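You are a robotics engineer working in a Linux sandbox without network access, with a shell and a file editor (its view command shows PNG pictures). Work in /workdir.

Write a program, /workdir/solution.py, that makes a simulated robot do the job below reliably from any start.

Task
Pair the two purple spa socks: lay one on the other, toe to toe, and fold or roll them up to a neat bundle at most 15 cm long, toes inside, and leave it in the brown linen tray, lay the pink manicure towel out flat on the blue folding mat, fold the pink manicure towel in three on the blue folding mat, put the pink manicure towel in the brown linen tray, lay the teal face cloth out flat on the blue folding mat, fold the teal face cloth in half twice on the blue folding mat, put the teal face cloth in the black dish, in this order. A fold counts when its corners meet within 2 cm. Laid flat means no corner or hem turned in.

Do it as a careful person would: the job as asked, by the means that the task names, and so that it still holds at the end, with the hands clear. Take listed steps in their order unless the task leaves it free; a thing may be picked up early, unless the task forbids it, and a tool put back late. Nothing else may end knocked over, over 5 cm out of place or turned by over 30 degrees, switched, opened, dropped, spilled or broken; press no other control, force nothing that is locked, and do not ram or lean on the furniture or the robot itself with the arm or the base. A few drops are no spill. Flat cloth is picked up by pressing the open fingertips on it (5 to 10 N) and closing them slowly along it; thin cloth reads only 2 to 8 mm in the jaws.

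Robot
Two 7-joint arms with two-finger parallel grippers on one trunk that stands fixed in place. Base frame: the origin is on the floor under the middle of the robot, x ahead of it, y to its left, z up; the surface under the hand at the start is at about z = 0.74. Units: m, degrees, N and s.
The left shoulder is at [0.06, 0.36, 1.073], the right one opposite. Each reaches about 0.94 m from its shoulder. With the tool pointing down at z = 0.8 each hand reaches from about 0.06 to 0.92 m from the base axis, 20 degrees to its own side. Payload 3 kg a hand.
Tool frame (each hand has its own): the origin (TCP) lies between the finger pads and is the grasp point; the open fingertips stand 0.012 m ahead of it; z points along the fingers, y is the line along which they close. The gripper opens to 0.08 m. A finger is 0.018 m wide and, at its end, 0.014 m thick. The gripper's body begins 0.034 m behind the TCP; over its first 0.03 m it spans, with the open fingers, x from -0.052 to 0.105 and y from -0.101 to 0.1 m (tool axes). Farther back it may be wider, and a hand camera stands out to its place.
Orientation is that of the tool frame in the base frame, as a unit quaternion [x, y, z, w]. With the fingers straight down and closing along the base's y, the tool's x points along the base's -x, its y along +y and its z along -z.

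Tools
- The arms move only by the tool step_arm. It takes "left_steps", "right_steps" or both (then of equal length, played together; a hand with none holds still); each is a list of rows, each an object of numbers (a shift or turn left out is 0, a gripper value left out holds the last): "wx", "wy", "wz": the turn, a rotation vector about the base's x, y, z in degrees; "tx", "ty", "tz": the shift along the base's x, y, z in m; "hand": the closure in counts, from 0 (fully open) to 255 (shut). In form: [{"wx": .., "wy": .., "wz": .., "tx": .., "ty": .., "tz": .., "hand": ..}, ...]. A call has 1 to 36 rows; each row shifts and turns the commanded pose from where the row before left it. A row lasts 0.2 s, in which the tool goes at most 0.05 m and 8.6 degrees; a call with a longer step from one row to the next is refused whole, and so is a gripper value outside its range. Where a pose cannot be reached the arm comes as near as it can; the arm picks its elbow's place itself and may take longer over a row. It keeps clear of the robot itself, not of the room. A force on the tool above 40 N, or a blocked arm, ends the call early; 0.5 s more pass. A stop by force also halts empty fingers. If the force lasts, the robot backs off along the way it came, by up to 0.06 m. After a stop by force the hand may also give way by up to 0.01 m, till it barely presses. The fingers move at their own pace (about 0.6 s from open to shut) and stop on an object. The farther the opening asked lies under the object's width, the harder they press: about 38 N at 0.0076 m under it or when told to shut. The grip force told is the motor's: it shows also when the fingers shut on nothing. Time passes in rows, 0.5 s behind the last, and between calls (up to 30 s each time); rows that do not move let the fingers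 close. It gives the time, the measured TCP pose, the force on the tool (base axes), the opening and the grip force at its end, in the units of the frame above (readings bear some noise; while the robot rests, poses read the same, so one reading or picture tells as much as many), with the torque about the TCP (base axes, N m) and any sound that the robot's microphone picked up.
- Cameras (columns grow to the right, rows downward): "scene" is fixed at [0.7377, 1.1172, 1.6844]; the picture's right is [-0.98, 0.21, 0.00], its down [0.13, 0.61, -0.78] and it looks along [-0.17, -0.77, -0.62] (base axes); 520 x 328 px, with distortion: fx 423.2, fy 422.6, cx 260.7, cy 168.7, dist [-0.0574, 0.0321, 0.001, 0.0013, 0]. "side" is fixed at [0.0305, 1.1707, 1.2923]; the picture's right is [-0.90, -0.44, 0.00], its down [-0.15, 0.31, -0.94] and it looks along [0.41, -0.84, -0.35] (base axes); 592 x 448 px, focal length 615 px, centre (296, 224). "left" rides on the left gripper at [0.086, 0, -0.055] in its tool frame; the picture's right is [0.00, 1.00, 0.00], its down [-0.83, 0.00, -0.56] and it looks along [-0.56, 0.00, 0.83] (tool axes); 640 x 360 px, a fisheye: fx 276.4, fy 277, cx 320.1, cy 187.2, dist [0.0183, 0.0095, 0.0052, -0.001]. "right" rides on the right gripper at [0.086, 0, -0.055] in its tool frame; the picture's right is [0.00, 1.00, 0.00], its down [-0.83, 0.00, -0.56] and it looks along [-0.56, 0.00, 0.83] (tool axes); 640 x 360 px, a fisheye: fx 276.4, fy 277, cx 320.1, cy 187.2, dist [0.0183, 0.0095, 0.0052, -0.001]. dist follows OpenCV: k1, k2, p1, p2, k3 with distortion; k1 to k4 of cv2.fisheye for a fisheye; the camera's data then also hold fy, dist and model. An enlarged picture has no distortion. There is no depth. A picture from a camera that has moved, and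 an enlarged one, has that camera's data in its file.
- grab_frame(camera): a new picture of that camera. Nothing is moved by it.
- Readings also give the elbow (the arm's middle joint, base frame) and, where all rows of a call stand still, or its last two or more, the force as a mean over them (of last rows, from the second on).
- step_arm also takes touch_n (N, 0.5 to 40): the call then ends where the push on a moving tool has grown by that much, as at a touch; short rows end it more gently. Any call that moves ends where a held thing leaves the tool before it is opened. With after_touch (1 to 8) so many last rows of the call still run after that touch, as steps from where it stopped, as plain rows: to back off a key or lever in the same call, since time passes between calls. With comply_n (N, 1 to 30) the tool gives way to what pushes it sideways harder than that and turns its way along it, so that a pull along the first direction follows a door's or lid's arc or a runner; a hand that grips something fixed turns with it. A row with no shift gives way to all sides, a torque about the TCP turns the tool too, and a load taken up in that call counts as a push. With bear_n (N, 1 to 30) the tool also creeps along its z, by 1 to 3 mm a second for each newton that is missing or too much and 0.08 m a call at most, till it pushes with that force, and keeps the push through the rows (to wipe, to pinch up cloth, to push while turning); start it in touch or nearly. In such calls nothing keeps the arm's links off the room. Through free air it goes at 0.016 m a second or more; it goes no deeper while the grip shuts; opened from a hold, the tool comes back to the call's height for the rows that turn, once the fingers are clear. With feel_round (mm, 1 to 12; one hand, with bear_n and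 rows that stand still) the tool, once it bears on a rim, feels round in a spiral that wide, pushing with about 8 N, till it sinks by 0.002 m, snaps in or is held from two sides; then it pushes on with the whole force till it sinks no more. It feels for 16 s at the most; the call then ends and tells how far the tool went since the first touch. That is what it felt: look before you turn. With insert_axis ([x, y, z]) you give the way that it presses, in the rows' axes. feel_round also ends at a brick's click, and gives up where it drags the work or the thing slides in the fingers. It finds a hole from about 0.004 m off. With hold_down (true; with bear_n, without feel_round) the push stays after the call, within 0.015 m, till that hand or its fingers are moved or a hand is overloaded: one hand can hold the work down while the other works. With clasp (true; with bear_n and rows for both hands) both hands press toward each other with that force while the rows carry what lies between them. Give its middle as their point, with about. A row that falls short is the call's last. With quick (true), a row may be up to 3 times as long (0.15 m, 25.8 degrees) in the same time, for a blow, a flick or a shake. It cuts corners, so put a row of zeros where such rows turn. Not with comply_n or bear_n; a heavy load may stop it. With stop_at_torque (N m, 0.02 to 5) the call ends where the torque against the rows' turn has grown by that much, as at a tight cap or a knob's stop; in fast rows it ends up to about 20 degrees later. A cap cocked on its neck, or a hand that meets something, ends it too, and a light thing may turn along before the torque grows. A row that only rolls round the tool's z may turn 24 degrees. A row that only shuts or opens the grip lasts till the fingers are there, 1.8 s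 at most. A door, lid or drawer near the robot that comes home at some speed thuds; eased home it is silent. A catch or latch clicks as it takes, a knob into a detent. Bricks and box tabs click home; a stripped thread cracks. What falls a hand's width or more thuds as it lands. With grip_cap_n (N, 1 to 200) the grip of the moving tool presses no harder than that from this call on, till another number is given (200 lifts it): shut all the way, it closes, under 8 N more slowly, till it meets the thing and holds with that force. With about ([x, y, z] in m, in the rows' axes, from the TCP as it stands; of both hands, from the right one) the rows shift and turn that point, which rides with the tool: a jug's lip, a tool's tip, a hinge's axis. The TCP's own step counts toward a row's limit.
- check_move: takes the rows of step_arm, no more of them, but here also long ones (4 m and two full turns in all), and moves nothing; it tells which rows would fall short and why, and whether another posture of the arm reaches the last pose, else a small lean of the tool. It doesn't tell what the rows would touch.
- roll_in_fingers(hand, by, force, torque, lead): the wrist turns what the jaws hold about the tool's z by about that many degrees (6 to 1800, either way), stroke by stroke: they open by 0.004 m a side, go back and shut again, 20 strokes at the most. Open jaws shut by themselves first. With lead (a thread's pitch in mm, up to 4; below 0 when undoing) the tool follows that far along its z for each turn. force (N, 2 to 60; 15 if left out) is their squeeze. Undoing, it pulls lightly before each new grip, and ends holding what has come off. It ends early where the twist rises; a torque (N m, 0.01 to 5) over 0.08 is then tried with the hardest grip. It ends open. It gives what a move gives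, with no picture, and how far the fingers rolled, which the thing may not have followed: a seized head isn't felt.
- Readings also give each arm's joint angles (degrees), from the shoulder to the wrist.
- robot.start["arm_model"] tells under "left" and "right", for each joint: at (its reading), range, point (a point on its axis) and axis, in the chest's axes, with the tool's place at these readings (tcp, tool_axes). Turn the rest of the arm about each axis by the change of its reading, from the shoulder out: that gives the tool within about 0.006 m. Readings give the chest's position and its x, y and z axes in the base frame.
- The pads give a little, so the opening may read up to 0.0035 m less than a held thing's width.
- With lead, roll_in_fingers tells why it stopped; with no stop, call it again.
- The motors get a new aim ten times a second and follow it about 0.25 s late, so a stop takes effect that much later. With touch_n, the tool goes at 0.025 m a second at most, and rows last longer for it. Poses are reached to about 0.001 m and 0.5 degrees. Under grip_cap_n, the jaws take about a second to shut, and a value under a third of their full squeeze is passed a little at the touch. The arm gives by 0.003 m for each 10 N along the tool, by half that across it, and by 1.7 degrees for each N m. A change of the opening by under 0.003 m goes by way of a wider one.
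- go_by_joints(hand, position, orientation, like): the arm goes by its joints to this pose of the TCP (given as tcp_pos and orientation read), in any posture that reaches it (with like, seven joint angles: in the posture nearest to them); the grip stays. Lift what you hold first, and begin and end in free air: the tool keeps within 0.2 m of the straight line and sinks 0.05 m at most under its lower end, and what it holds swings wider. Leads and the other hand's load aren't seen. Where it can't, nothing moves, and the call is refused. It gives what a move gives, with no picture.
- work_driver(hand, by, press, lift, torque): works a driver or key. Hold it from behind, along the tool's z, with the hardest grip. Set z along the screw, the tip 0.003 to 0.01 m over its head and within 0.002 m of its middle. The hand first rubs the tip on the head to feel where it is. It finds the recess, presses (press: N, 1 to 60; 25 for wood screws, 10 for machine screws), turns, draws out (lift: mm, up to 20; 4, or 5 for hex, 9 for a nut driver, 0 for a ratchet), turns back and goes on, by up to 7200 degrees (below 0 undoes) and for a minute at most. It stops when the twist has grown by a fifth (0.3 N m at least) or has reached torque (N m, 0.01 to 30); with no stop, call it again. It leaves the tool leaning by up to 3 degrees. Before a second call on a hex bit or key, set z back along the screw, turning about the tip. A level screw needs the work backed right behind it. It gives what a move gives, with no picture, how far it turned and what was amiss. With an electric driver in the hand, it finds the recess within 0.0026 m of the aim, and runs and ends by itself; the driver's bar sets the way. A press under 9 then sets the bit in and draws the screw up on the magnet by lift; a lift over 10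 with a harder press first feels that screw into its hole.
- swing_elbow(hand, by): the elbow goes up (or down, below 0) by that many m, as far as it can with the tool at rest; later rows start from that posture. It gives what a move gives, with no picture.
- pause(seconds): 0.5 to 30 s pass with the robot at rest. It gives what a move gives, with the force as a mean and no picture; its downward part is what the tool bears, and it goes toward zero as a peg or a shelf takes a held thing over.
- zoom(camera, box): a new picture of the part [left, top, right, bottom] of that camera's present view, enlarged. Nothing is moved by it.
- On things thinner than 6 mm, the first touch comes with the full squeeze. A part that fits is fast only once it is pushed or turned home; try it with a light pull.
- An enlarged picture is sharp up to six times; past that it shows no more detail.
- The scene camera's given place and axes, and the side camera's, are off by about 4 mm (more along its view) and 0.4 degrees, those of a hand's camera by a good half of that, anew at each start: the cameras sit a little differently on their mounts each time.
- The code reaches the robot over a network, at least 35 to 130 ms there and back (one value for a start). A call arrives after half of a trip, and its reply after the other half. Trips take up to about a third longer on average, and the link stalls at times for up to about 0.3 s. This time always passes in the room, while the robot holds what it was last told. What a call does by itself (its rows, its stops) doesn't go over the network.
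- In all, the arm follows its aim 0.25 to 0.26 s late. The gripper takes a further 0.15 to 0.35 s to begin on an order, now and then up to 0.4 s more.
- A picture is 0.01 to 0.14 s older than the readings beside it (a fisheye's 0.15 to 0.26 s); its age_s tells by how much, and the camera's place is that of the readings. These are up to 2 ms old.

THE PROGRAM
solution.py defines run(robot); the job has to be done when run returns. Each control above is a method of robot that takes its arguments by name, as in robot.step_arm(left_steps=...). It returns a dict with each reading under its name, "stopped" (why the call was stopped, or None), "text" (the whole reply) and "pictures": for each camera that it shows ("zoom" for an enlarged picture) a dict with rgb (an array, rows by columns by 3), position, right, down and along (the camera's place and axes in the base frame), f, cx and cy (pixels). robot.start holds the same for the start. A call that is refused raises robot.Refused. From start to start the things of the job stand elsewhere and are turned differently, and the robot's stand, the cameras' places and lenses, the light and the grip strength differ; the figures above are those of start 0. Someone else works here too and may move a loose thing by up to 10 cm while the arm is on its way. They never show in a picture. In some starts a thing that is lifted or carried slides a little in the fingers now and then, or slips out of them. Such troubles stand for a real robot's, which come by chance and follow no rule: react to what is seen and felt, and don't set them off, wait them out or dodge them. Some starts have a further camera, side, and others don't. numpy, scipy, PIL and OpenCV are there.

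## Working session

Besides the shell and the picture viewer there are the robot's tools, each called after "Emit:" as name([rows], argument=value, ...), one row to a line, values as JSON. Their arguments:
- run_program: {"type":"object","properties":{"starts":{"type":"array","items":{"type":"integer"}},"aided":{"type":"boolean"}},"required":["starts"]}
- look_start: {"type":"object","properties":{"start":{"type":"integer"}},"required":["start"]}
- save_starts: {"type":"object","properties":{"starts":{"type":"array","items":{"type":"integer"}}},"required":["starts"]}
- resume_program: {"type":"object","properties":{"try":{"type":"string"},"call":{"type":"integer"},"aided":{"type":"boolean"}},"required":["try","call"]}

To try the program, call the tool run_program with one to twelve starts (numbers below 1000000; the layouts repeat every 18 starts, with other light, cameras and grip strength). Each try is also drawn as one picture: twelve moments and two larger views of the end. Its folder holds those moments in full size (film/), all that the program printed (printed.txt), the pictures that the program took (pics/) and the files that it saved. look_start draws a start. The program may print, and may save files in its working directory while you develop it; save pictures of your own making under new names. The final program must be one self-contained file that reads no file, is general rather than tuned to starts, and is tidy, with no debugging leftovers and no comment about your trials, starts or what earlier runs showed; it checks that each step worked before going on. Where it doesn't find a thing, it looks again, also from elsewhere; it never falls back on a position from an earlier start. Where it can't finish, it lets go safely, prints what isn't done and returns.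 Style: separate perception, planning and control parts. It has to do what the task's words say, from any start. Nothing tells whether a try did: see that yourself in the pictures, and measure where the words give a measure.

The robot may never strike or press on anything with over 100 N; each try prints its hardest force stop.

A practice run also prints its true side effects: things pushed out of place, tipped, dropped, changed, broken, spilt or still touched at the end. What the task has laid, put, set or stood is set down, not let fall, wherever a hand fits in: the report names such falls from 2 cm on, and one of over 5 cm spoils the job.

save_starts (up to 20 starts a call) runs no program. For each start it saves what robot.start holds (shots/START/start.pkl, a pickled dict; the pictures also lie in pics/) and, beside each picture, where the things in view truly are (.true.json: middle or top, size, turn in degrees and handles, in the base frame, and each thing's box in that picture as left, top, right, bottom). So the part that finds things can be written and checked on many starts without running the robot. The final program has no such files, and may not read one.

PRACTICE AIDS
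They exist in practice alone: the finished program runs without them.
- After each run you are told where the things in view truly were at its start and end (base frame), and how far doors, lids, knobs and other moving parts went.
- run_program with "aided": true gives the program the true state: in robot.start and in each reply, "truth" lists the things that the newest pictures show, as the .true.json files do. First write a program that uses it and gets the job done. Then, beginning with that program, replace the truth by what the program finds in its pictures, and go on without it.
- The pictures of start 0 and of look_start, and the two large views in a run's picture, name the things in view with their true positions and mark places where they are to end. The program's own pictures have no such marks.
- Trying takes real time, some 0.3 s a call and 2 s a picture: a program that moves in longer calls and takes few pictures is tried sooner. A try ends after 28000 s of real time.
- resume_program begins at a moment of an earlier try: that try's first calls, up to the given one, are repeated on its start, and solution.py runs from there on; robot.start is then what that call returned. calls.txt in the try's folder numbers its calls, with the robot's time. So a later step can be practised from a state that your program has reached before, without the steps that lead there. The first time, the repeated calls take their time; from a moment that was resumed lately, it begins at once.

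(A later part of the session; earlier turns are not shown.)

View /workdir/v/a.png

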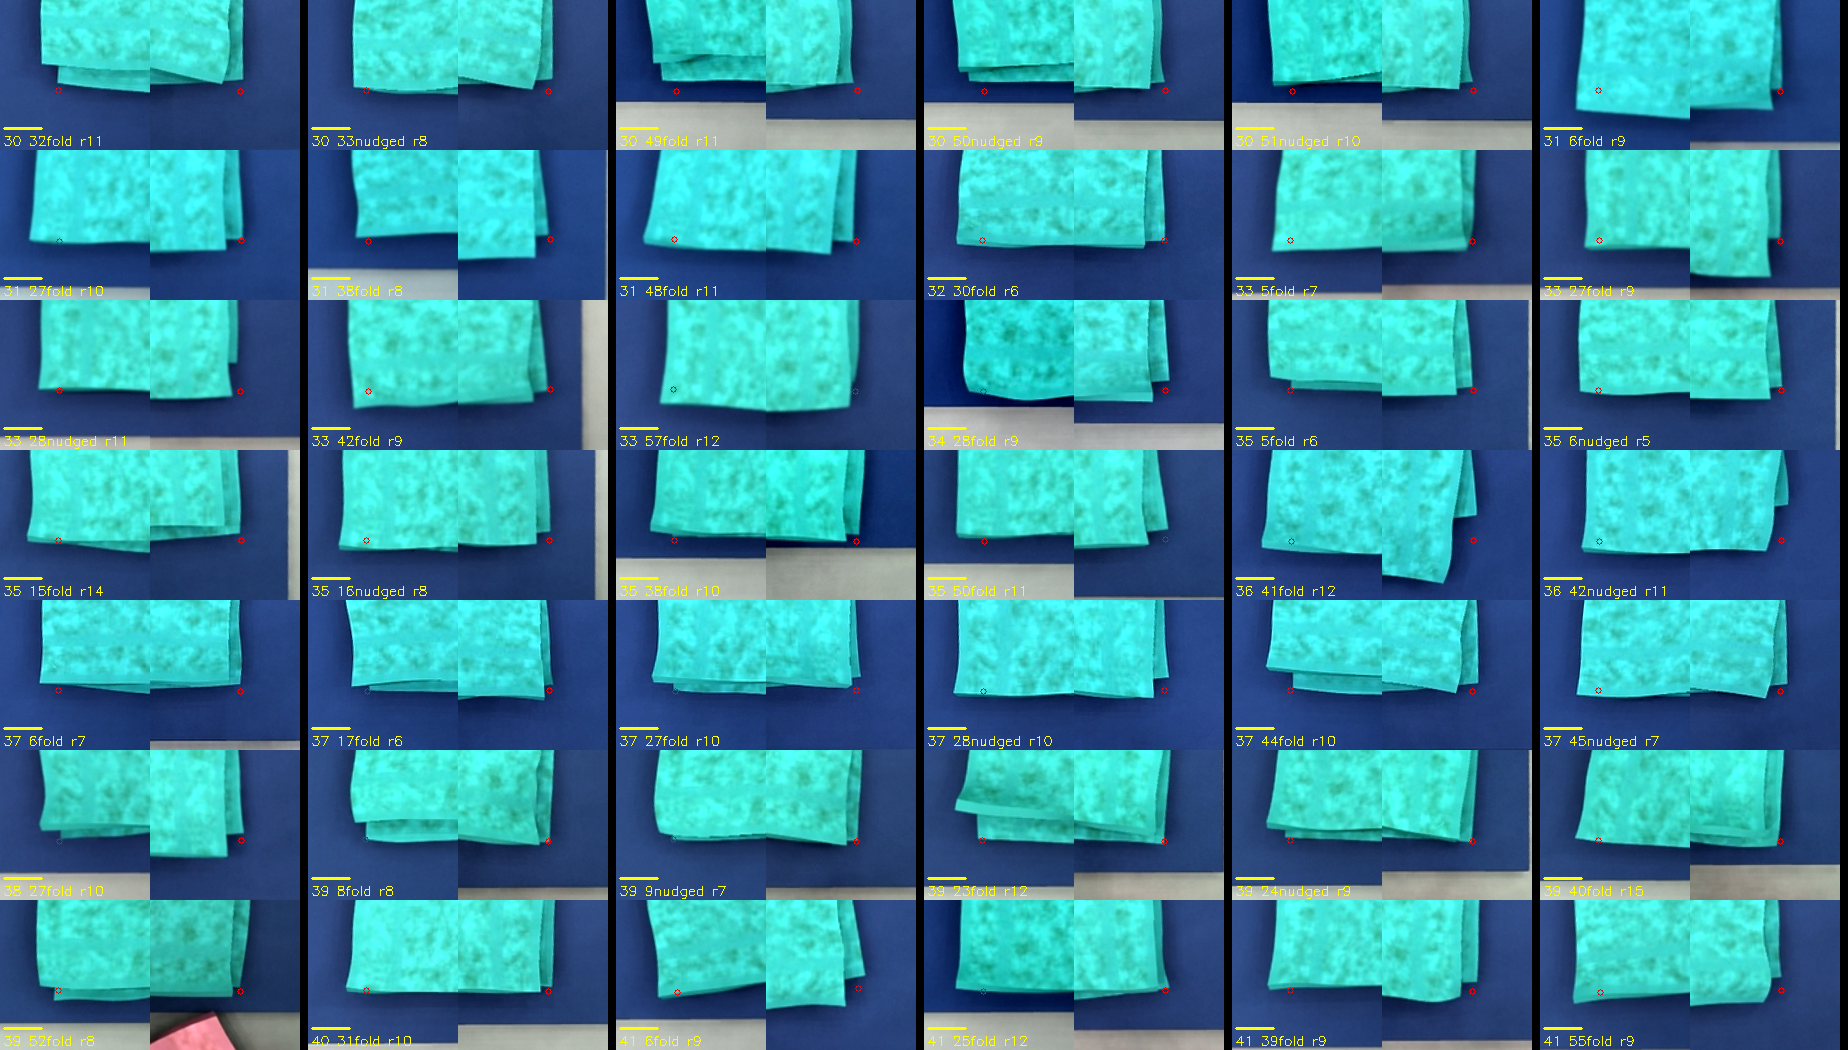

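```bash
cd /workdir/dev; ls; wc -l p*.py devlib.py r14.py; cat build.sh; cat p0_head.py devlib.py r14.py
```

```text
base0.py
build.sh
cam.py
devlib.py
e1.py
e10.py
e2.py
e3.py
e4.py
e5.py
e6.py
e7.py
e8.py
e9.py
elook.py
lib.py
mock.py
mock2.py
mont.py
old_p1.py
old_p2.py
old_p3.py
old_p4.py
p0_head.py
p1_perception.py
p2_planning.py
p3_control.py
p4_job.py
r12.py
r13.py
r14.py
r7.py
r8.py
r9.py
rows.py
t1.py
t10.py
t11.py
t12.py
t13.py
t14.py
t15.py
t16.py
t17.py
t18.py
t19.py
t2.py
t20.py
t21.py
t22.py
t23.py
t24.py
t25.py
t26.py
t27.py
t28.py
t3.py
t4.py
t5.py
t6.py
t7.py
t8.py
t9.py
ticket
vc.py
vflat.py
vg.py
    67 p0_head.py
   593 p1_perception.py
   466 p2_planning.py
   355 p3_control.py
   464 p4_job.py
    57 devlib.py
    24 r14.py
  2026 total
#!/bin/bash
cd /workdir/dev; cat p0_head.py devlib.py p1_perception.py p2_planning.py p3_control.py $(ls p4_job.py 2>/dev/null) "$@" > ../solution.py; python3 -m py_compile ../solution.py && date
"""Pairs and bundles two socks, and flattens, folds and stows a towel and a face cloth.

The file has four parts: perception (pictures to shapes on the table), planning (shapes to
grips and paths), control (grips and paths to robot calls) and the job that ties them together.
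Lengths are in metres and angles in degrees, in the base frame.
"""
from contextlib import suppress
from dataclasses import dataclass, replace
from functools import cached_property
from itertools import combinations

import cv2
import numpy as np
from scipy.spatial.transform import Rotation

cv2.setNumThreads(1)

HANDS = ("left", "right")
SIDE = {"left": 1.0, "right": -1.0}
OTHER = {"left": "right", "right": "left"}
SHOULDER = {"left": np.array([0.06, 0.36, 1.073]), "right": np.array([0.06, -0.36, 1.073])}
X, Y = np.array([1.0, 0.0]), np.array([0.0, 1.0])
TABLE_Z = 0.74
MAT_Z = 0.743
FINGERTIP = 0.012           # how far the fingertips stand ahead of the TCP
FULL_OPENING = 0.08
CAMERA_IN_TOOL = np.array([0.086, 0.0, -0.055])
CAMERA_AXES_IN_TOOL = np.array([[0.0, 1.0, 0.0], [-0.8274, 0.0, -0.5617], [-0.5617, 0.0, 0.8274]])


def unit(v):
    v = np.asarray(v, float)
    return v / (np.linalg.norm(v) + 1e-12)


def dist(a, b):
    return float(np.linalg.norm(np.asarray(a, float) - np.asarray(b, float)))


def heading(v):
    return float(np.degrees(np.arctan2(v[1], v[0])))


def direction(angle):
    return np.array([np.cos(np.radians(angle)), np.sin(np.radians(angle))])


def perp(v):
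    return np.array([-v[1], v[0]])


def turned(v, angle):
    return v * np.cos(np.radians(angle)) + perp(v) * np.sin(np.radians(angle))


def cross(a, b):
    return a[..., 0] * b[..., 1] - a[..., 1] * b[..., 0]


def wrap(angle, middle=0.0, period=360.0):
    return (angle - middle + period / 2) % period - period / 2 + middle


def at(xy, z):
    return np.array([xy[0], xy[1], z], float)


import os, time, pickle, traceback
_D={'n':0,'arms':None,'t0':time.time()}
def note(*a):
    ar=_D['arms']
    with open('log.txt','a') as f:
        print('[%.0f|%.0fs]'%(ar.state['clock'] if ar else 0,time.time()-_D['t0']),*a,file=f)
def keep(tag,rgb):
    _D['n']+=1; cv2.imwrite('m%03d_%s.png'%(_D['n'],tag),np.ascontiguousarray(rgb[...,::-1])); note('pic',_D['n'],tag)
def dump(tag,obj):
    _D['d']=_D.get('d',0)+1; _D['lastd']=_D['d']
    pickle.dump(obj,open('d%03d_%s.pkl'%(_D['d'],tag),'wb'))
def startno():
    import re
    return int(re.findall(r'start(\d+)',os.getcwd())[-1])
def spy(cam,P,rad,tag=None):
    ar=_D['arms']; P=np.array(P,float)
    if cam not in _D: _D[cam]=ar.robot.grab_frame(camera=cam)['pictures'][cam]
    c=_D[cam]; u,v=project(c,P); a=c['f']*rad/dist(P,c['position']); H,W=c['rgb'].shape[:2]
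    try: keep(tag or cam,ar.robot.zoom(camera=cam,box=[int(max(0,u-a)),int(max(0,v-a)),int(min(W,u+a)),int(min(H,v+a))])['pictures']['zoom']['rgb'])
    except Exception as e: note('spy failed',e)
def truth(name):
    return [t for t in (_D['arms'].state.get('truth') or []) if name in t['name']]
np.set_printoptions(precision=4,suppress=True,linewidth=200)
def heat(h,lo,hi):
    im=cv2.applyColorMap(np.uint8(np.clip((np.nan_to_num(h,nan=lo)-lo)/(hi-lo),0,1)*255),cv2.COLORMAP_TURBO)[...,::-1].copy(); im[np.isnan(h)]=0; return im
def draw_cloth(cloth,corners=(),marks=()):
    im=cloth.rgb.copy(); g=cloth.shape.grid
    for c in corners:
        p=tuple(int(v) for v in g.to_cell(c.point)); cv2.circle(im,p,3,(255,255,0),1)
        cv2.putText(im,'%d/%d/%d'%(100*c.likeness,c.angle,1000*(c.height-MAT_Z)),(p[0]-25,p[1]-6),0,0.42,(255,255,255),1)
    for m in marks: cv2.circle(im,tuple(int(v) for v in g.to_cell(m[:2])),7,(0,255,0),2)
    h=cv2.resize(heat(cloth.heights,0.74,0.78),None,fx=1/3,fy=1/3,interpolation=cv2.INTER_AREA); im[:h.shape[0],:h.shape[1]][h.any(2)]=h[h.any(2)]
    return im
def ticket():
    import fcntl
    with open('/workdir/dev/ticket','r+') as f:
        fcntl.flock(f,fcntl.LOCK_EX); n=int(f.read() or 0); f.seek(0); f.write(str(n+1)); return n
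V={}
def trace(arms):
    with open('trace.txt','a') as f:
        print('%.1f'%arms.state['clock'],*['%s %s lean %.2f %s'%(h[0],arms.pose(h).as_vector().round(2).tolist(),arms.elbow_lean(h),[round(j) for j in arms.state[h+'_joint angles']]) for h in HANDS],file=f)
def true_corners(thing):
    return [np.array(t['corners']) for t in (_D.get('truth') or []) if t['name'][:12]==thing.name[:12] and 'corners' in t]
def report(thing,cloths):
    c=cloths[0]; im=draw_cloth(c); T=true_corners(thing)
    if not T and 'truth' in _D['arms'].robot.start:
        _D['truth']=_D['arms'].robot.grab_frame(camera=nearer_hand(c.shape.centre+Y*0.22)).get('truth'); T=true_corners(thing); note('truth by wide')
    for k,C in enumerate(T):
        for i,p in enumerate(C):
            q=c.eye[:2]+(p[:2]-c.eye[:2])*(c.eye[2]-c.z)/(c.eye[2]-p[2]); cv2.circle(im,tuple(int(v) for v in c.shape.grid.to_cell(q)),3,[(255,255,0),(255,0,0),(0,0,255),(255,255,255)][i if len(T)==1 else 3*k],-1)
    keep(thing.colour+'_'+_D.pop('tag','look'),im); _D['T']=T; note('dump',_D['lastd'])
    note('TRUE',thing.colour,[C.round(4).tolist() for C in T])
def tag(t): _D['tag']=t
def spread_of(C):
    C=np.array(C)[:,:2]; return round(float(np.linalg.norm(C[:,None]-C[None],axis=2).max()),4)


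_w=Task.watch
def _watch(self):
    if self.arms.state['clock']>V.get('cap',900) or time.time()-_D['t0']>V.get('wall',7000): raise Unfinished('time cap')
    return _w(self)
Task.watch=_watch
_run=run
def face_trial(robot,k):
    arms=Arms(robot); eyes=Eyes(robot,arms); eyes.find_mat()
    V.update(cap=1300)
    for cycle in range(5):
        t=LinenTask(arms,eyes,FACE_CLOTH,FACE_CLOTH_FOLDS,FACE_CLOTH_TOW)
        j=k+cycle
        V.update(towbite=(0.06,0.05)[j%2],sweep=(j//2)%2,bite1=(0.045,0.055)[(k//2+cycle)%2])
        note('CYCLE',cycle,dict(V)); t.perform(); note('RESULT done',_D['T'])
        if arms.state['clock']>950: break
        t.watch(); t.unfurl(middle_grip(t.cloths[0],direction(60*k)),place_on_mat(eyes.mat,FACE_CLOTH),2.5)
    arms.withdraw()
def run(robot):
    s=startno()
    try:
        if s%2: face_trial(robot,(s//2)%6)
        else: V.update(cap=1500,bite1=(0.045,0.055)[(s//2)%2]); note('FULL',dict(V)); _run(robot)
    except Exception: note(traceback.format_exc())
    note('END')
```

```bash
cd /workdir/dev; cat p1_perception.py | head -520
```

```text
# ======================================================================== perception

# Hue range, least saturation and least brightness of each coloured thing.
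COLOURS = {
    "purple": (243, 305, 0.18, 0.10),
    "pink": (312, 372, 0.14, 0.20),
    "teal": (155, 196, 0.36, 0.08),
    "blue": (208, 236, 0.27, 0.12),
    "brown": (13, 33, 0.24, 0.12),
}


def project(picture, points):
    """Pixel columns and rows at which a picture shows base-frame points."""
    d = points - picture["position"]
    x, y, z = d @ picture["right"], d @ picture["down"], d @ picture["along"]
    k = picture.get("dist")
    if picture.get("model") == "fisheye":
        r = np.hypot(x, y) + 1e-9
        t = np.arctan2(r, z)
        t2 = t * t
        scale = t * (1 + t2 * (k[0] + t2 * (k[1] + t2 * (k[2] + t2 * k[3])))) / r
        u, v = x * scale, y * scale
    else:
        z = np.maximum(z, 1e-3)
        u, v = x / z, y / z
        if k is not None:
            r2 = u * u + v * v
            scale = 1 + r2 * (k[0] + r2 * (k[1] + r2 * k[4]))
            u, v = (u * scale + 2 * k[2] * u * v + k[3] * (r2 + 2 * u * u),
                    v * scale + k[2] * (r2 + 2 * v * v) + 2 * k[3] * u * v)
    return u * picture["f"] + picture["cx"], v * picture.get("fy", picture["f"]) + picture["cy"]


def clear_of_fingers(picture, points, wide_open):
    """Which points a hand's round lens shows above the fingers, and between them if they are wide open."""
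    d = points - picture["position"]
    x, y, z = d @ picture["right"], d @ picture["down"], d @ picture["along"]
    return (z > 0.52 * np.hypot(x, y)) & ((y < 0.24 * z) | (wide_open & (np.abs(x) < 0.3 * z) & (y < 0.6 * z)))


class Grid:
    """A map of part of the table: rows run along x and columns along y."""

    def __init__(self, middle, half, cell):
        self.cell = cell
        self.origin = np.asarray(middle, float)[:2] - half
        self.shape = tuple(int(n) for n in np.round(2 * np.ones(2) * half / cell))

    def points(self, z):
        rows, cols = np.indices(self.shape, dtype=np.float32)
        return np.dstack([self.origin[0] + rows * self.cell, self.origin[1] + cols * self.cell, z + 0 * rows])

    def to_world(self, col_row):
        return np.asarray(col_row, float)[..., ::-1] * self.cell + self.origin

    def to_cell(self, xy):
        return ((np.asarray(xy, float) - self.origin) / self.cell)[..., ::-1]

    def sample(self, layer, xy):
        cells = np.round(self.to_cell(xy)).astype(int)
        return layer[np.clip(cells[..., 1], 0, self.shape[0] - 1), np.clip(cells[..., 0], 0, self.shape[1] - 1)]

    def mark(self, xy):
        """A mask of the cells in which these points lie."""
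        cols, rows = np.round(self.to_cell(xy)).astype(int).T
        inside = (rows >= 0) & (rows < self.shape[0]) & (cols >= 0) & (cols < self.shape[1])
        mask = np.zeros(self.shape, np.uint8)
        mask[rows[inside], cols[inside]] = 1
        return mask


def rectify(picture, grid, z, wide_open=True):
    """The picture laid onto the grid at height z, and the cells that it shows."""
    points = grid.points(z)
    u, v = project(picture, points)
    rows, cols = picture["rgb"].shape[:2]
    seen = (u >= 0) & (u <= cols - 1) & (v >= 0) & (v <= rows - 1) & clear_of_fingers(picture, points, wide_open)
    rgb = cv2.remap(picture["rgb"], u.astype(np.float32), v.astype(np.float32), cv2.INTER_LINEAR)
    return rgb, seen


def colour_mask(rgb, colour, darkest=0.55):
    hue, sat, val = cv2.split(cv2.cvtColor(cv2.GaussianBlur(rgb, (3, 3), 0).astype(np.float32) / 255,
                                           cv2.COLOR_RGB2HSV))
    if colour == "black":
        surround = cv2.morphologyEx(cv2.blur(val, (5, 5)), cv2.MORPH_CLOSE, np.ones((91, 91), np.uint8))
        return (val < darkest * surround) & (sat * val < 0.075)
    low, high, least_sat, least_val = COLOURS[colour]
    mask = ((hue - low) % 360 <= high - low) & (sat >= least_sat) & (val >= least_val)
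    if colour == "pink":    # in glare it is nearly white
        mask |= ((hue - 285) % 360 <= 77) & (sat >= 0.035) & (val >= 0.8)
    return mask


def disc(radius):
    return cv2.getStructuringElement(cv2.MORPH_ELLIPSE, (2 * radius + 1, 2 * radius + 1))


def blobs(mask, grid, least_area):
    """Filled connected parts of a mask, the largest first."""
    mask = cv2.morphologyEx(mask.astype(np.uint8), cv2.MORPH_OPEN, disc(1))
    mask = cv2.morphologyEx(mask, cv2.MORPH_CLOSE, disc(1))
    contours = cv2.findContours(mask, cv2.RETR_EXTERNAL, cv2.CHAIN_APPROX_NONE)[0]
    shapes = [Shape(grid, c) for c in contours if cv2.contourArea(c) * grid.cell ** 2 >= least_area]
    return sorted(shapes, key=lambda shape: -shape.area)


class Shape:
    """The outline of a thing seen from above, with its tightest rectangle."""

    def __init__(self, grid, contour):
        self.grid, self.contour = grid, contour
        self.mask = cv2.drawContours(np.zeros(grid.shape, np.uint8), [contour], -1, 1, -1)
        moments = cv2.moments(contour)
        self.area = moments["m00"] * grid.cell ** 2
        self.middle = grid.to_world([moments["m10"] / moments["m00"], moments["m01"] / moments["m00"]])
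        outline = grid.to_world(contour[:, 0])
        if cross(outline, np.roll(outline, -1, 0)).sum() < 0:
            outline = outline[::-1]
        self.outline = resample(outline, 0.001)
        self.box = grid.to_world(cv2.boxPoints(cv2.minAreaRect(contour)))
        a, b = self.box[1] - self.box[0], self.box[2] - self.box[1]
        a, b = sorted((a, b), key=lambda side: -np.linalg.norm(side))
        self.length, self.width, self.axis = np.linalg.norm(a) + grid.cell, np.linalg.norm(b) + grid.cell, unit(a)
        self.centre = self.box.mean(0)

    @property
    def points(self):
        return self.grid.to_world(np.argwhere(self.mask)[:, ::-1])

    @property
    def hull(self):
        return Shape(self.grid, cv2.convexHull(self.contour))

    @property
    def diameter(self):
        tips = self.outline[::3]
        return float(np.linalg.norm(tips[:, None] - tips[None], axis=2).max())

    def side_towards(self, way):
        """The outward direction of the rectangle's side that faces that way, and its distance from the centre."""
        sides = [(sign * axis, size / 2) for axis, size in ((self.axis, self.length), (perp(self.axis), self.width))
                 for sign in (1, -1)]
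        return max(sides, key=lambda side: side[0] @ way)

    def clearance(self, points):
        """How far inside the rectangle each of these points lies; below 0 it is outside."""
        offsets = np.abs((points - self.centre) @ np.c_[self.axis, perp(self.axis)])
        return (np.array([self.length, self.width]) / 2 - offsets).min(-1)

    def contains(self, cloth):
        """Whether a cloth lies inside the rectangle, but for a tip at most."""
        return np.mean(self.clearance(cloth.surface[:, :2]) > 0) > 0.98


def resample(loop, step):
    """A closed line smoothed a little and cut into equal steps."""
    loop = sum(np.roll(loop, k, 0) for k in (-1, 0, 1)) / 3
    loop = np.vstack([loop, loop[:1]])
    run = np.r_[0, np.cumsum(np.linalg.norm(np.diff(loop, axis=0), axis=1))]
    s = np.arange(0, run[-1], step)
    return np.c_[np.interp(s, run, loop[:, 0]), np.interp(s, run, loop[:, 1])]


@dataclass(frozen=True)
class Thing:
    """A thing of the job. One that keeps its form has its outline at z; sizes are as it lies flat."""
    name: str
    colour: str
    length: float
    width: float
    z: float = MAT_Z + 0.004
    rigid: bool = False

    @property
    def area(self):
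        return self.length * self.width

    @property
    def diagonal(self):
        return float(np.hypot(self.length, self.width))


MAT = Thing("blue folding mat", "blue", 0.48, 0.34, MAT_Z, True)
TRAY = Thing("brown linen tray", "brown", 0.32, 0.29, TABLE_Z + 0.03, True)
DISH = Thing("black dish", "black", 0.20, 0.20, TABLE_Z + 0.025, True)
SOCKS = Thing("purple spa socks", "purple", 0.38, 0.08, TABLE_Z + 0.003)
TOWEL = Thing("pink manicure towel", "pink", 0.38, 0.26)
FACE_CLOTH = Thing("teal face cloth", "teal", 0.26, 0.26)
THINGS = (MAT, TRAY, DISH, SOCKS, TOWEL, FACE_CLOTH)
TABLE_MAP = Grid((0.63, 0.0), np.array([0.45, 0.81]), 0.003)
TABLE_HALF_WIDTH = 0.66
WALL_BEHIND_MAT = 0.52      # from the middle of the mat


def is_whole(shape, seen):
    """Whether a shape keeps off the edge of what the picture shows."""
    return not (shape.mask > cv2.erode(seen.astype(np.uint8), disc(2), borderValue=0)).any()


def on_table(grid, mat):
    """The cells of a grid that lie on the table with the mat."""
    if mat is None:
        return np.ones(grid.shape, bool)
    offsets = grid.points(0)[..., :2] - mat.centre
    return (offsets[..., 0] > -mat.width / 2 - 0.022) & (np.abs(offsets[..., 1]) < TABLE_HALF_WIDTH)


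def find_thing(picture, thing, mat):
    """The shapes of a thing in a wide picture, the likeliest first."""
    rgb, seen = rectify(picture, TABLE_MAP, thing.z)
    allowed = seen & on_table(TABLE_MAP, None if thing is MAT else mat)
    if not thing.rigid:
        return blobs(colour_mask(rgb, thing.colour) & allowed, TABLE_MAP, 0.003)
    found = []
    for darkest in (0.45, 0.55, 0.66) if thing.colour == "black" else (None,):
        for rough in blobs(colour_mask(rgb, thing.colour, darkest) & allowed, TABLE_MAP, 0.012):
            solid = blobs(cv2.morphologyEx(rough.mask, cv2.MORPH_OPEN, disc(6)), TABLE_MAP, 0.02)
            for shape, penalty in [(shape, 0.0) for shape in solid] + [(rough.hull, 0.02)]:
                misfit = max(abs(shape.length / thing.length - 1), abs(shape.width / thing.width - 1)) + penalty
                if misfit < 0.2 and shape.area > 0.6 * shape.length * shape.width and is_whole(shape, seen):
                    found.append((misfit, shape))
    return [shape for _, shape in sorted(found, key=lambda pair: pair[0])]


def displacement(picture, thing, points, mat):
    """How far a thing has moved from the points that it took up, by a picture that shows part of it."""
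    grid, most = Grid(points.mean(0), 0.36, 0.003), 37
    rgb, seen = rectify(picture, grid, thing.z, wide_open=False)
    seen &= on_table(grid, mat)
    for other in THINGS:
        if other is not thing and not other.rigid:
            seen &= ~colour_mask(rgb, other.colour)
    if not seen.any():
        return np.zeros(2)
    rgb[~seen] = np.percentile(rgb[seen], 90)
    found = colour_mask(rgb, thing.colour) & seen
    eye = picture["position"]
    shown = eye[:2] + (points[:, :2] - eye[:2]) * (eye[2] - thing.z) / np.maximum(eye[2] - points[:, 2:], 0.02)
    expected = cv2.morphologyEx(grid.mark(shown), cv2.MORPH_CLOSE, disc(3))
    evidence = np.pad(np.where(found, 1, -1) * seen, most).astype(np.float32)
    misfits = (found.sum() - cv2.matchTemplate(evidence, expected.astype(np.float32), cv2.TM_CCORR)) * grid.cell ** 2
    shifts = (np.moveaxis(np.indices(misfits.shape), 0, -1) - most) * grid.cell
    best = np.unravel_index((misfits + 0.02 * np.linalg.norm(shifts, axis=2)).argmin(), misfits.shape)
    if thing.rigid or np.linalg.norm(shifts[best]) > 0.015: note("displacement", thing.colour, shifts[best], "misfit %.1f of %.1f, found %.1f" % (misfits[best] * 1e4, misfits[most, most] * 1e4, found.sum() * 0.09))  # DEV
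    is_sure = np.linalg.norm(shifts[best]) > 0.027 and misfits[most, most] > 2 * misfits[best] + 0.002
    return shifts[best] if is_sure else np.zeros(2)


def camera_offset(pictures, grid):
    """By how much a hand's camera stands lower than it is said to, told by the ends of the mat
    as seen from two places."""
    middles = []
    for picture in pictures:
        rgb = rectify(picture, grid, MAT_Z)[0].astype(float)
        third = len(rgb) // 3
        slope = np.diff((rgb[third:-third, :, 2] - rgb[third:-third, :, 0]).mean(0))
        across = (np.arange(len(slope)) - len(slope) / 2) * grid.cell
        ends = [np.where(np.abs(across + sign * MAT.length / 2) < 0.02, sign * slope, 0) for sign in (1, -1)]
        if min(end.max() for end in ends) < 3:
            return 0.0
        middles.append(np.mean([np.average(across, weights=np.maximum(end - 0.3 * end.max(), 0)) for end in ends]))
    first, second = (picture["position"] for picture in pictures)
    if abs(first[1] - second[1]) < 0.05:
        return 0.0
    parallax = (middles[1] - middles[0]) / (first[1] - second[1])
    return float(np.clip(parallax * (first[2] - MAT_Z), -0.015, 0.015))


def grain(rgb, mask):
    """The fine pattern of the cloth inside the mask, free of its outline and of the lighting."""
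    weight = cv2.erode(mask.astype(np.uint8), disc(1)).astype(np.float32)
    light = np.log(rgb.astype(np.float32).sum(2) + 30)
    fine, coarse = (cv2.GaussianBlur(light * weight, (0, 0), s) / (cv2.GaussianBlur(weight, (0, 0), s) + 1e-4)
                    for s in (0.7, 3.0))
    return np.tanh((fine - coarse) / 0.04) * weight


class Cloth:
    """A cloth seen from two places: its outline, and how high its top lies at each point."""

    def __init__(self, shape, rgb, eye, z, heights, whole):
        self.shape, self.rgb, self.eye, self.z, self.heights, self.whole = shape, rgb, eye, z, heights, whole

    def height_near(self, xy, radius=0.008):
        col, row = np.round(self.shape.grid.to_cell(xy)).astype(int)
        n = int(radius / self.shape.grid.cell)
        patch = self.heights[max(row - n, 0):row + n + 1, max(col - n, 0):col + n + 1]
        return float(np.nanmedian(patch)) if np.isfinite(patch).any() else self.z

    def true_place(self, xy, z):
        """Where a point of the map really is if it lies at height z."""
        return self.eye[:2] + (xy - self.eye[:2]) * (self.eye[2] - z) / (self.eye[2] - self.z)

    def level(self, percent):
        """The height under which that share of the cloth's top lies."""
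        known = self.heights[np.isfinite(self.heights)]
        return float(np.percentile(known, percent)) if known.size else self.z

    @property
    def ridge(self):
        return self.level(97) - self.level(25)

    @property
    def is_measured(self):
        """Whether the two views agreed on most of the cloth."""
        return np.isfinite(self.heights).sum() > 0.5 * self.shape.mask.sum()

    @cached_property
    def outline(self):
        """The four sides that follow the cloth best, at the height of its edge."""
        outline = fit_outline(self.shape)
        sharp = [corner.on_map for corner in find_corners(self) if corner.likeness > 0.4]
        corners = np.array([next((point for point in sharp if dist(point, corner) < 0.012), corner) for corner in outline.corners])
        return Outline(self.true_place(corners, max(self.level(30) - 0.004, self.z)), outline.stray)

    @property
    def surface(self):
        """The points of the cloth's top, in space."""
        heights = np.nan_to_num(self.heights, nan=self.level(50)).astype(np.float32)
        heights = cv2.medianBlur(heights, 5)[self.shape.mask > 0][:, None]
        return np.c_[self.true_place(self.shape.points, heights), heights]


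def stereo_heights(grid, z, eyes, patterns, levels):
    """For each cell of the first view, the level at which the second view agrees with it best."""
    def blur(a):
        return cv2.GaussianBlur(a, (0, 0), 3.0)

    costs = []
    for level in levels:
        first, second = ((eye[2] - level) / (eye[2] - z) for eye in eyes)
        a, b = (grid.to_cell(eye[:2]) for eye in eyes)
        shift = b + (a * (1 - first) - b) / second
        warp = np.float32([[first / second, 0, shift[0]], [0, first / second, shift[1]]])
        moved = cv2.warpAffine(patterns[1], warp, grid.shape[::-1], flags=cv2.INTER_LINEAR | cv2.WARP_INVERSE_MAP)
        costs.append(blur((patterns[0] - moved) ** 2) / (blur(patterns[0] ** 2 + moved ** 2) + 1e-4))
    costs = np.array(costs)
    best = np.clip(costs.argmin(0), 1, len(levels) - 2)
    below, here, above = (np.take_along_axis(costs, (best + k)[None], 0)[0] for k in (-1, 0, 1))
    between = np.clip(0.5 * (below - above) / (below + above - 2 * here + 1e-6), -1, 1)
    return np.where(here < 0.45, levels[best] + between * (levels[1] - levels[0]), np.nan)


def see_cloths(pictures, grid, z, colour):
    """The cloths of that colour in two pictures, the largest first."""
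    views = [rectify(picture, grid, z) for picture in pictures]
    masks = [colour_mask(rgb, colour) & seen for rgb, seen in views]
    eyes = [picture["position"] for picture in pictures]
    patterns = [grain(rgb, mask) for (rgb, _), mask in zip(views, masks)]
    heights = stereo_heights(grid, z, eyes, patterns, np.arange(TABLE_Z - 0.008, TABLE_Z + 0.08, 0.002))
    return [Cloth(shape, views[0][0], eyes[0], z, np.where(shape.mask, heights, np.nan), is_whole(shape, views[0][1]))
            for shape in blobs(masks[0], grid, 0.002)]


@dataclass
class Corner:
    """A point of the outline that may be a corner of the cloth."""
    point: np.ndarray
    on_map: np.ndarray
    edges: tuple        # unit vectors along the outline, ahead and behind
    angle: float
    height: float
    likeness: float     # 0 to 1: square, sharp, straight-edged and lying low

    @property
    def inward(self):
        return unit(self.edges[0] + self.edges[1])


def fit_line(points):
    middle = points.mean(0)
    _, spread, axes = np.linalg.svd(points - middle, full_matrices=False)
    along = axes[0] * np.sign(axes[0] @ (points[-1] - points[0]))
    return middle, along, spread[1] / np.sqrt(len(points))


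def meet(p, u, q, v):
    return p + u * cross(q - p, v) / cross(u, v)


def turn_between(a, b):
    return np.degrees(np.arctan2(cross(a, b), (a * b).sum(-1)))


def find_corners(cloth):
    """The jutting points of a cloth's outline, rated by how much they look like its corners."""
    outline = cloth.shape.outline
    count = len(outline)
    angles = turn_between(np.roll(outline, -14, 0) - outline, np.roll(outline, 14, 0) - outline) % 360
    corners, taken = [], []
    for i in np.argsort(angles):
        if angles[i] > 140:
            break
        if any(min(abs(i - j), count - abs(i - j)) < 18 for j in taken):
            continue
        taken.append(i)
        (p, u, bend_u), (q, v, bend_v) = (fit_line(outline[(i + sign * np.arange(4, 24)) % count]) for sign in (1, -1))
        angle = turn_between(u, v) % 360
        if not 5 < angle < 160:
            continue
        tip = meet(p, u, q, v)
        blunt = np.linalg.norm(outline - tip, axis=1).min()
        point = tip if blunt < 0.004 else outline[i]
        height = cloth.height_near(point + 0.014 * unit(u + v))
        doubt = (((angle - 93) / 14) ** 2 + (max(0, blunt - 0.0012) / 0.0015) ** 2
                 + ((bend_u + bend_v) / 0.0012) ** 2 + min(2.0, (max(0, height - MAT_Z - 0.009) / 0.010) ** 2))
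        corners.append(Corner(cloth.true_place(point, height), point, (u, v), angle, height, float(np.exp(-doubt / 2))))
    return corners


@dataclass
class Outline:
    """A four-sided cloth: its corners in turn, and how far the outline strays from them."""
    corners: np.ndarray
    stray: float

    @property
    def sides(self):
        return np.linalg.norm(np.roll(self.corners, -1, 0) - self.corners, axis=1)

    @property
    def middle(self):
        return self.corners.mean(0)

    def facing(self, way):
        """The corners, beginning with the two that end the side which faces that way."""
        outward = (self.corners + np.roll(self.corners, -1, 0)) / 2 - self.middle
        return np.roll(self.corners, -int(np.argmax([unit(o) @ way for o in outward])), 0)


def gap_to_side(points, a, b):
    share = np.clip((points - a) @ (b - a) / ((b - a) @ (b - a)), 0, 1)
    return np.linalg.norm(points - a - share[:, None] * (b - a), axis=1), share


def fit_outline(shape):
    """The four straight sides that follow a shape's outline best."""
    points = shape.outline
    corners = shape.box if cross(shape.box[1] - shape.box[0], shape.box[2] - shape.box[1]) > 0 else shape.box[::-1]
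    for _ in range(3):
        gaps, shares = map(np.array, zip(*(gap_to_side(points, corners[i], corners[(i + 1) % 4]) for i in range(4))))
        lines = []
        for i in range(4):
            own = points[(gaps.argmin(0) == i) & (np.abs(shares[i] - 0.5) < 0.44)]
            if len(own) < 20:
                return Outline(corners, 1.0)
            lines.append(fit_line(own)[:2])
        if any(abs(cross(lines[i - 1][1], lines[i][1])) < 0.5 for i in range(4)):
            return Outline(corners, 1.0)
        corners = np.array([meet(*lines[i - 1], *lines[i]) for i in range(4)])
    missing = max(np.linalg.norm(points - corner, axis=1).min() for corner in corners)
    return Outline(corners, float(max(gaps.min(0).max(), 0.7 * missing)))


def is_flat(cloth, linen):
    """Whether a cloth lies spread to its full size, with no ridge and no corner or hem turned in."""
    outline = cloth.outline
    sharp = [corner.on_map for corner in find_corners(cloth) if corner.likeness > 0.15]
    note("flat?", "%.3f" % (cloth.shape.area / linen.length / linen.width), outline.sides.round(3), "stray %.4f ridge %.4f" % (outline.stray, cloth.level(97) - cloth.level(25)), "base %.4f" % cloth.level(25), [int(100 * c.likeness) for c in find_corners(cloth)])  # DEV
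    return (cloth.shape.area > 0.96 * linen.area and outline.stray < 0.0105 and cloth.ridge < 0.008
            and all(any(dist(corner, point) < 0.015 for point in sharp) for corner in outline.corners))


def lies_square(shape, linen, mat):
    """Whether a cloth's sides, and its length if it has one, run like those of the mat."""
    return (shape.side_towards(mat.axis)[0] @ mat.axis > 0.95
            and (linen.length == linen.width or abs(shape.axis @ mat.axis) > 0.9))


class Weave:
    """The pattern of a cloth as it lay flat. It shows mirrored on a flap that is turned over,
    which tells where the flap's corners lie even if no edge shows."""

    PATCH = 21      # half the side of the patch that is looked for, in cells
    INSETS = ((0.027, 0.027), (0.03, 0.048), (0.05, 0.03), (0.09, 0.035))

    def __init__(self, cloth):
        self.grid, self.outline, self.pattern = cloth.shape.grid, cloth.outline, grain(cloth.rgb, cloth.shape.mask)

    def flap_ends(self, cloth, way, share, guesses):
        """Where the ends of that share of the hem which faced that way lie now, or None if they don't show."""
        a, b = self.outline.facing(way)[:2]
        along, now_along = unit(b - a), unit(guesses[1] - guesses[0])
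        mirror = np.c_[now_along, -perp(now_along)] @ np.array([along, perp(along)])
        ends = []
        for end, sign, guess in zip((a, a + (b - a) * share), (1, -1), guesses):
            found = (self._find(cloth, end, sign * along * aside + perp(along) * deep, mirror, guess) for aside, deep in self.INSETS)
            ends.append(next((place for place in found if place is not None), None))
        return None if any(end is None for end in ends) else np.array(ends)

    def _find(self, cloth, point, inset, mirror, guess):
        """Where a point of the flat cloth lies now, told by the patch that far inside it."""
        grid, n = cloth.shape.grid, self.PATCH
        pattern, expected = grain(cloth.rgb, cloth.shape.mask), guess + mirror @ inset
        scale = (cloth.eye[2] - cloth.z) / (cloth.eye[2] - cloth.height_near(expected, 0.02))
        offsets = (np.moveaxis(np.indices((2 * n + 1, 2 * n + 1)), 0, -1) - n) * grid.cell
        possible = ((np.linalg.norm(grid.points(0)[..., :2] - expected, axis=2) < 0.06)
                    & (cv2.blur(cloth.shape.mask.astype(np.float32), (2 * n, 2 * n)) > 0.8))[n:-n, n:-n]
        matches = []
        for angle in range(-15, 16, 3):
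            warp = scale * np.c_[turned(mirror[:, 0], angle), turned(mirror[:, 1], angle)]
            cells = self.grid.to_cell(point + inset + offsets @ np.linalg.inv(warp).T).astype(np.float32)
            patch = cv2.remap(self.pattern, cells[..., 0], cells[..., 1], cv2.INTER_LINEAR)
            _, score, _, cell = cv2.minMaxLoc(cv2.matchTemplate(pattern, patch, cv2.TM_CCOEFF_NORMED) * possible)
            matches.append((score, grid.to_world(np.add(cell, n)), warp))
        score, place, warp = max(matches, key=lambda match: match[0])
        note("  weave %.2f" % score)  # DEV
        return cloth.true_place(place - warp @ inset, cloth.height_near(place, 0.015)) if score > 0.45 else None


@dataclass
class Sock:
    """A sock lying stretched out: three points of its middle line."""
    toe: np.ndarray
    heel: np.ndarray
    cuff: np.ndarray
    shape: Shape
```

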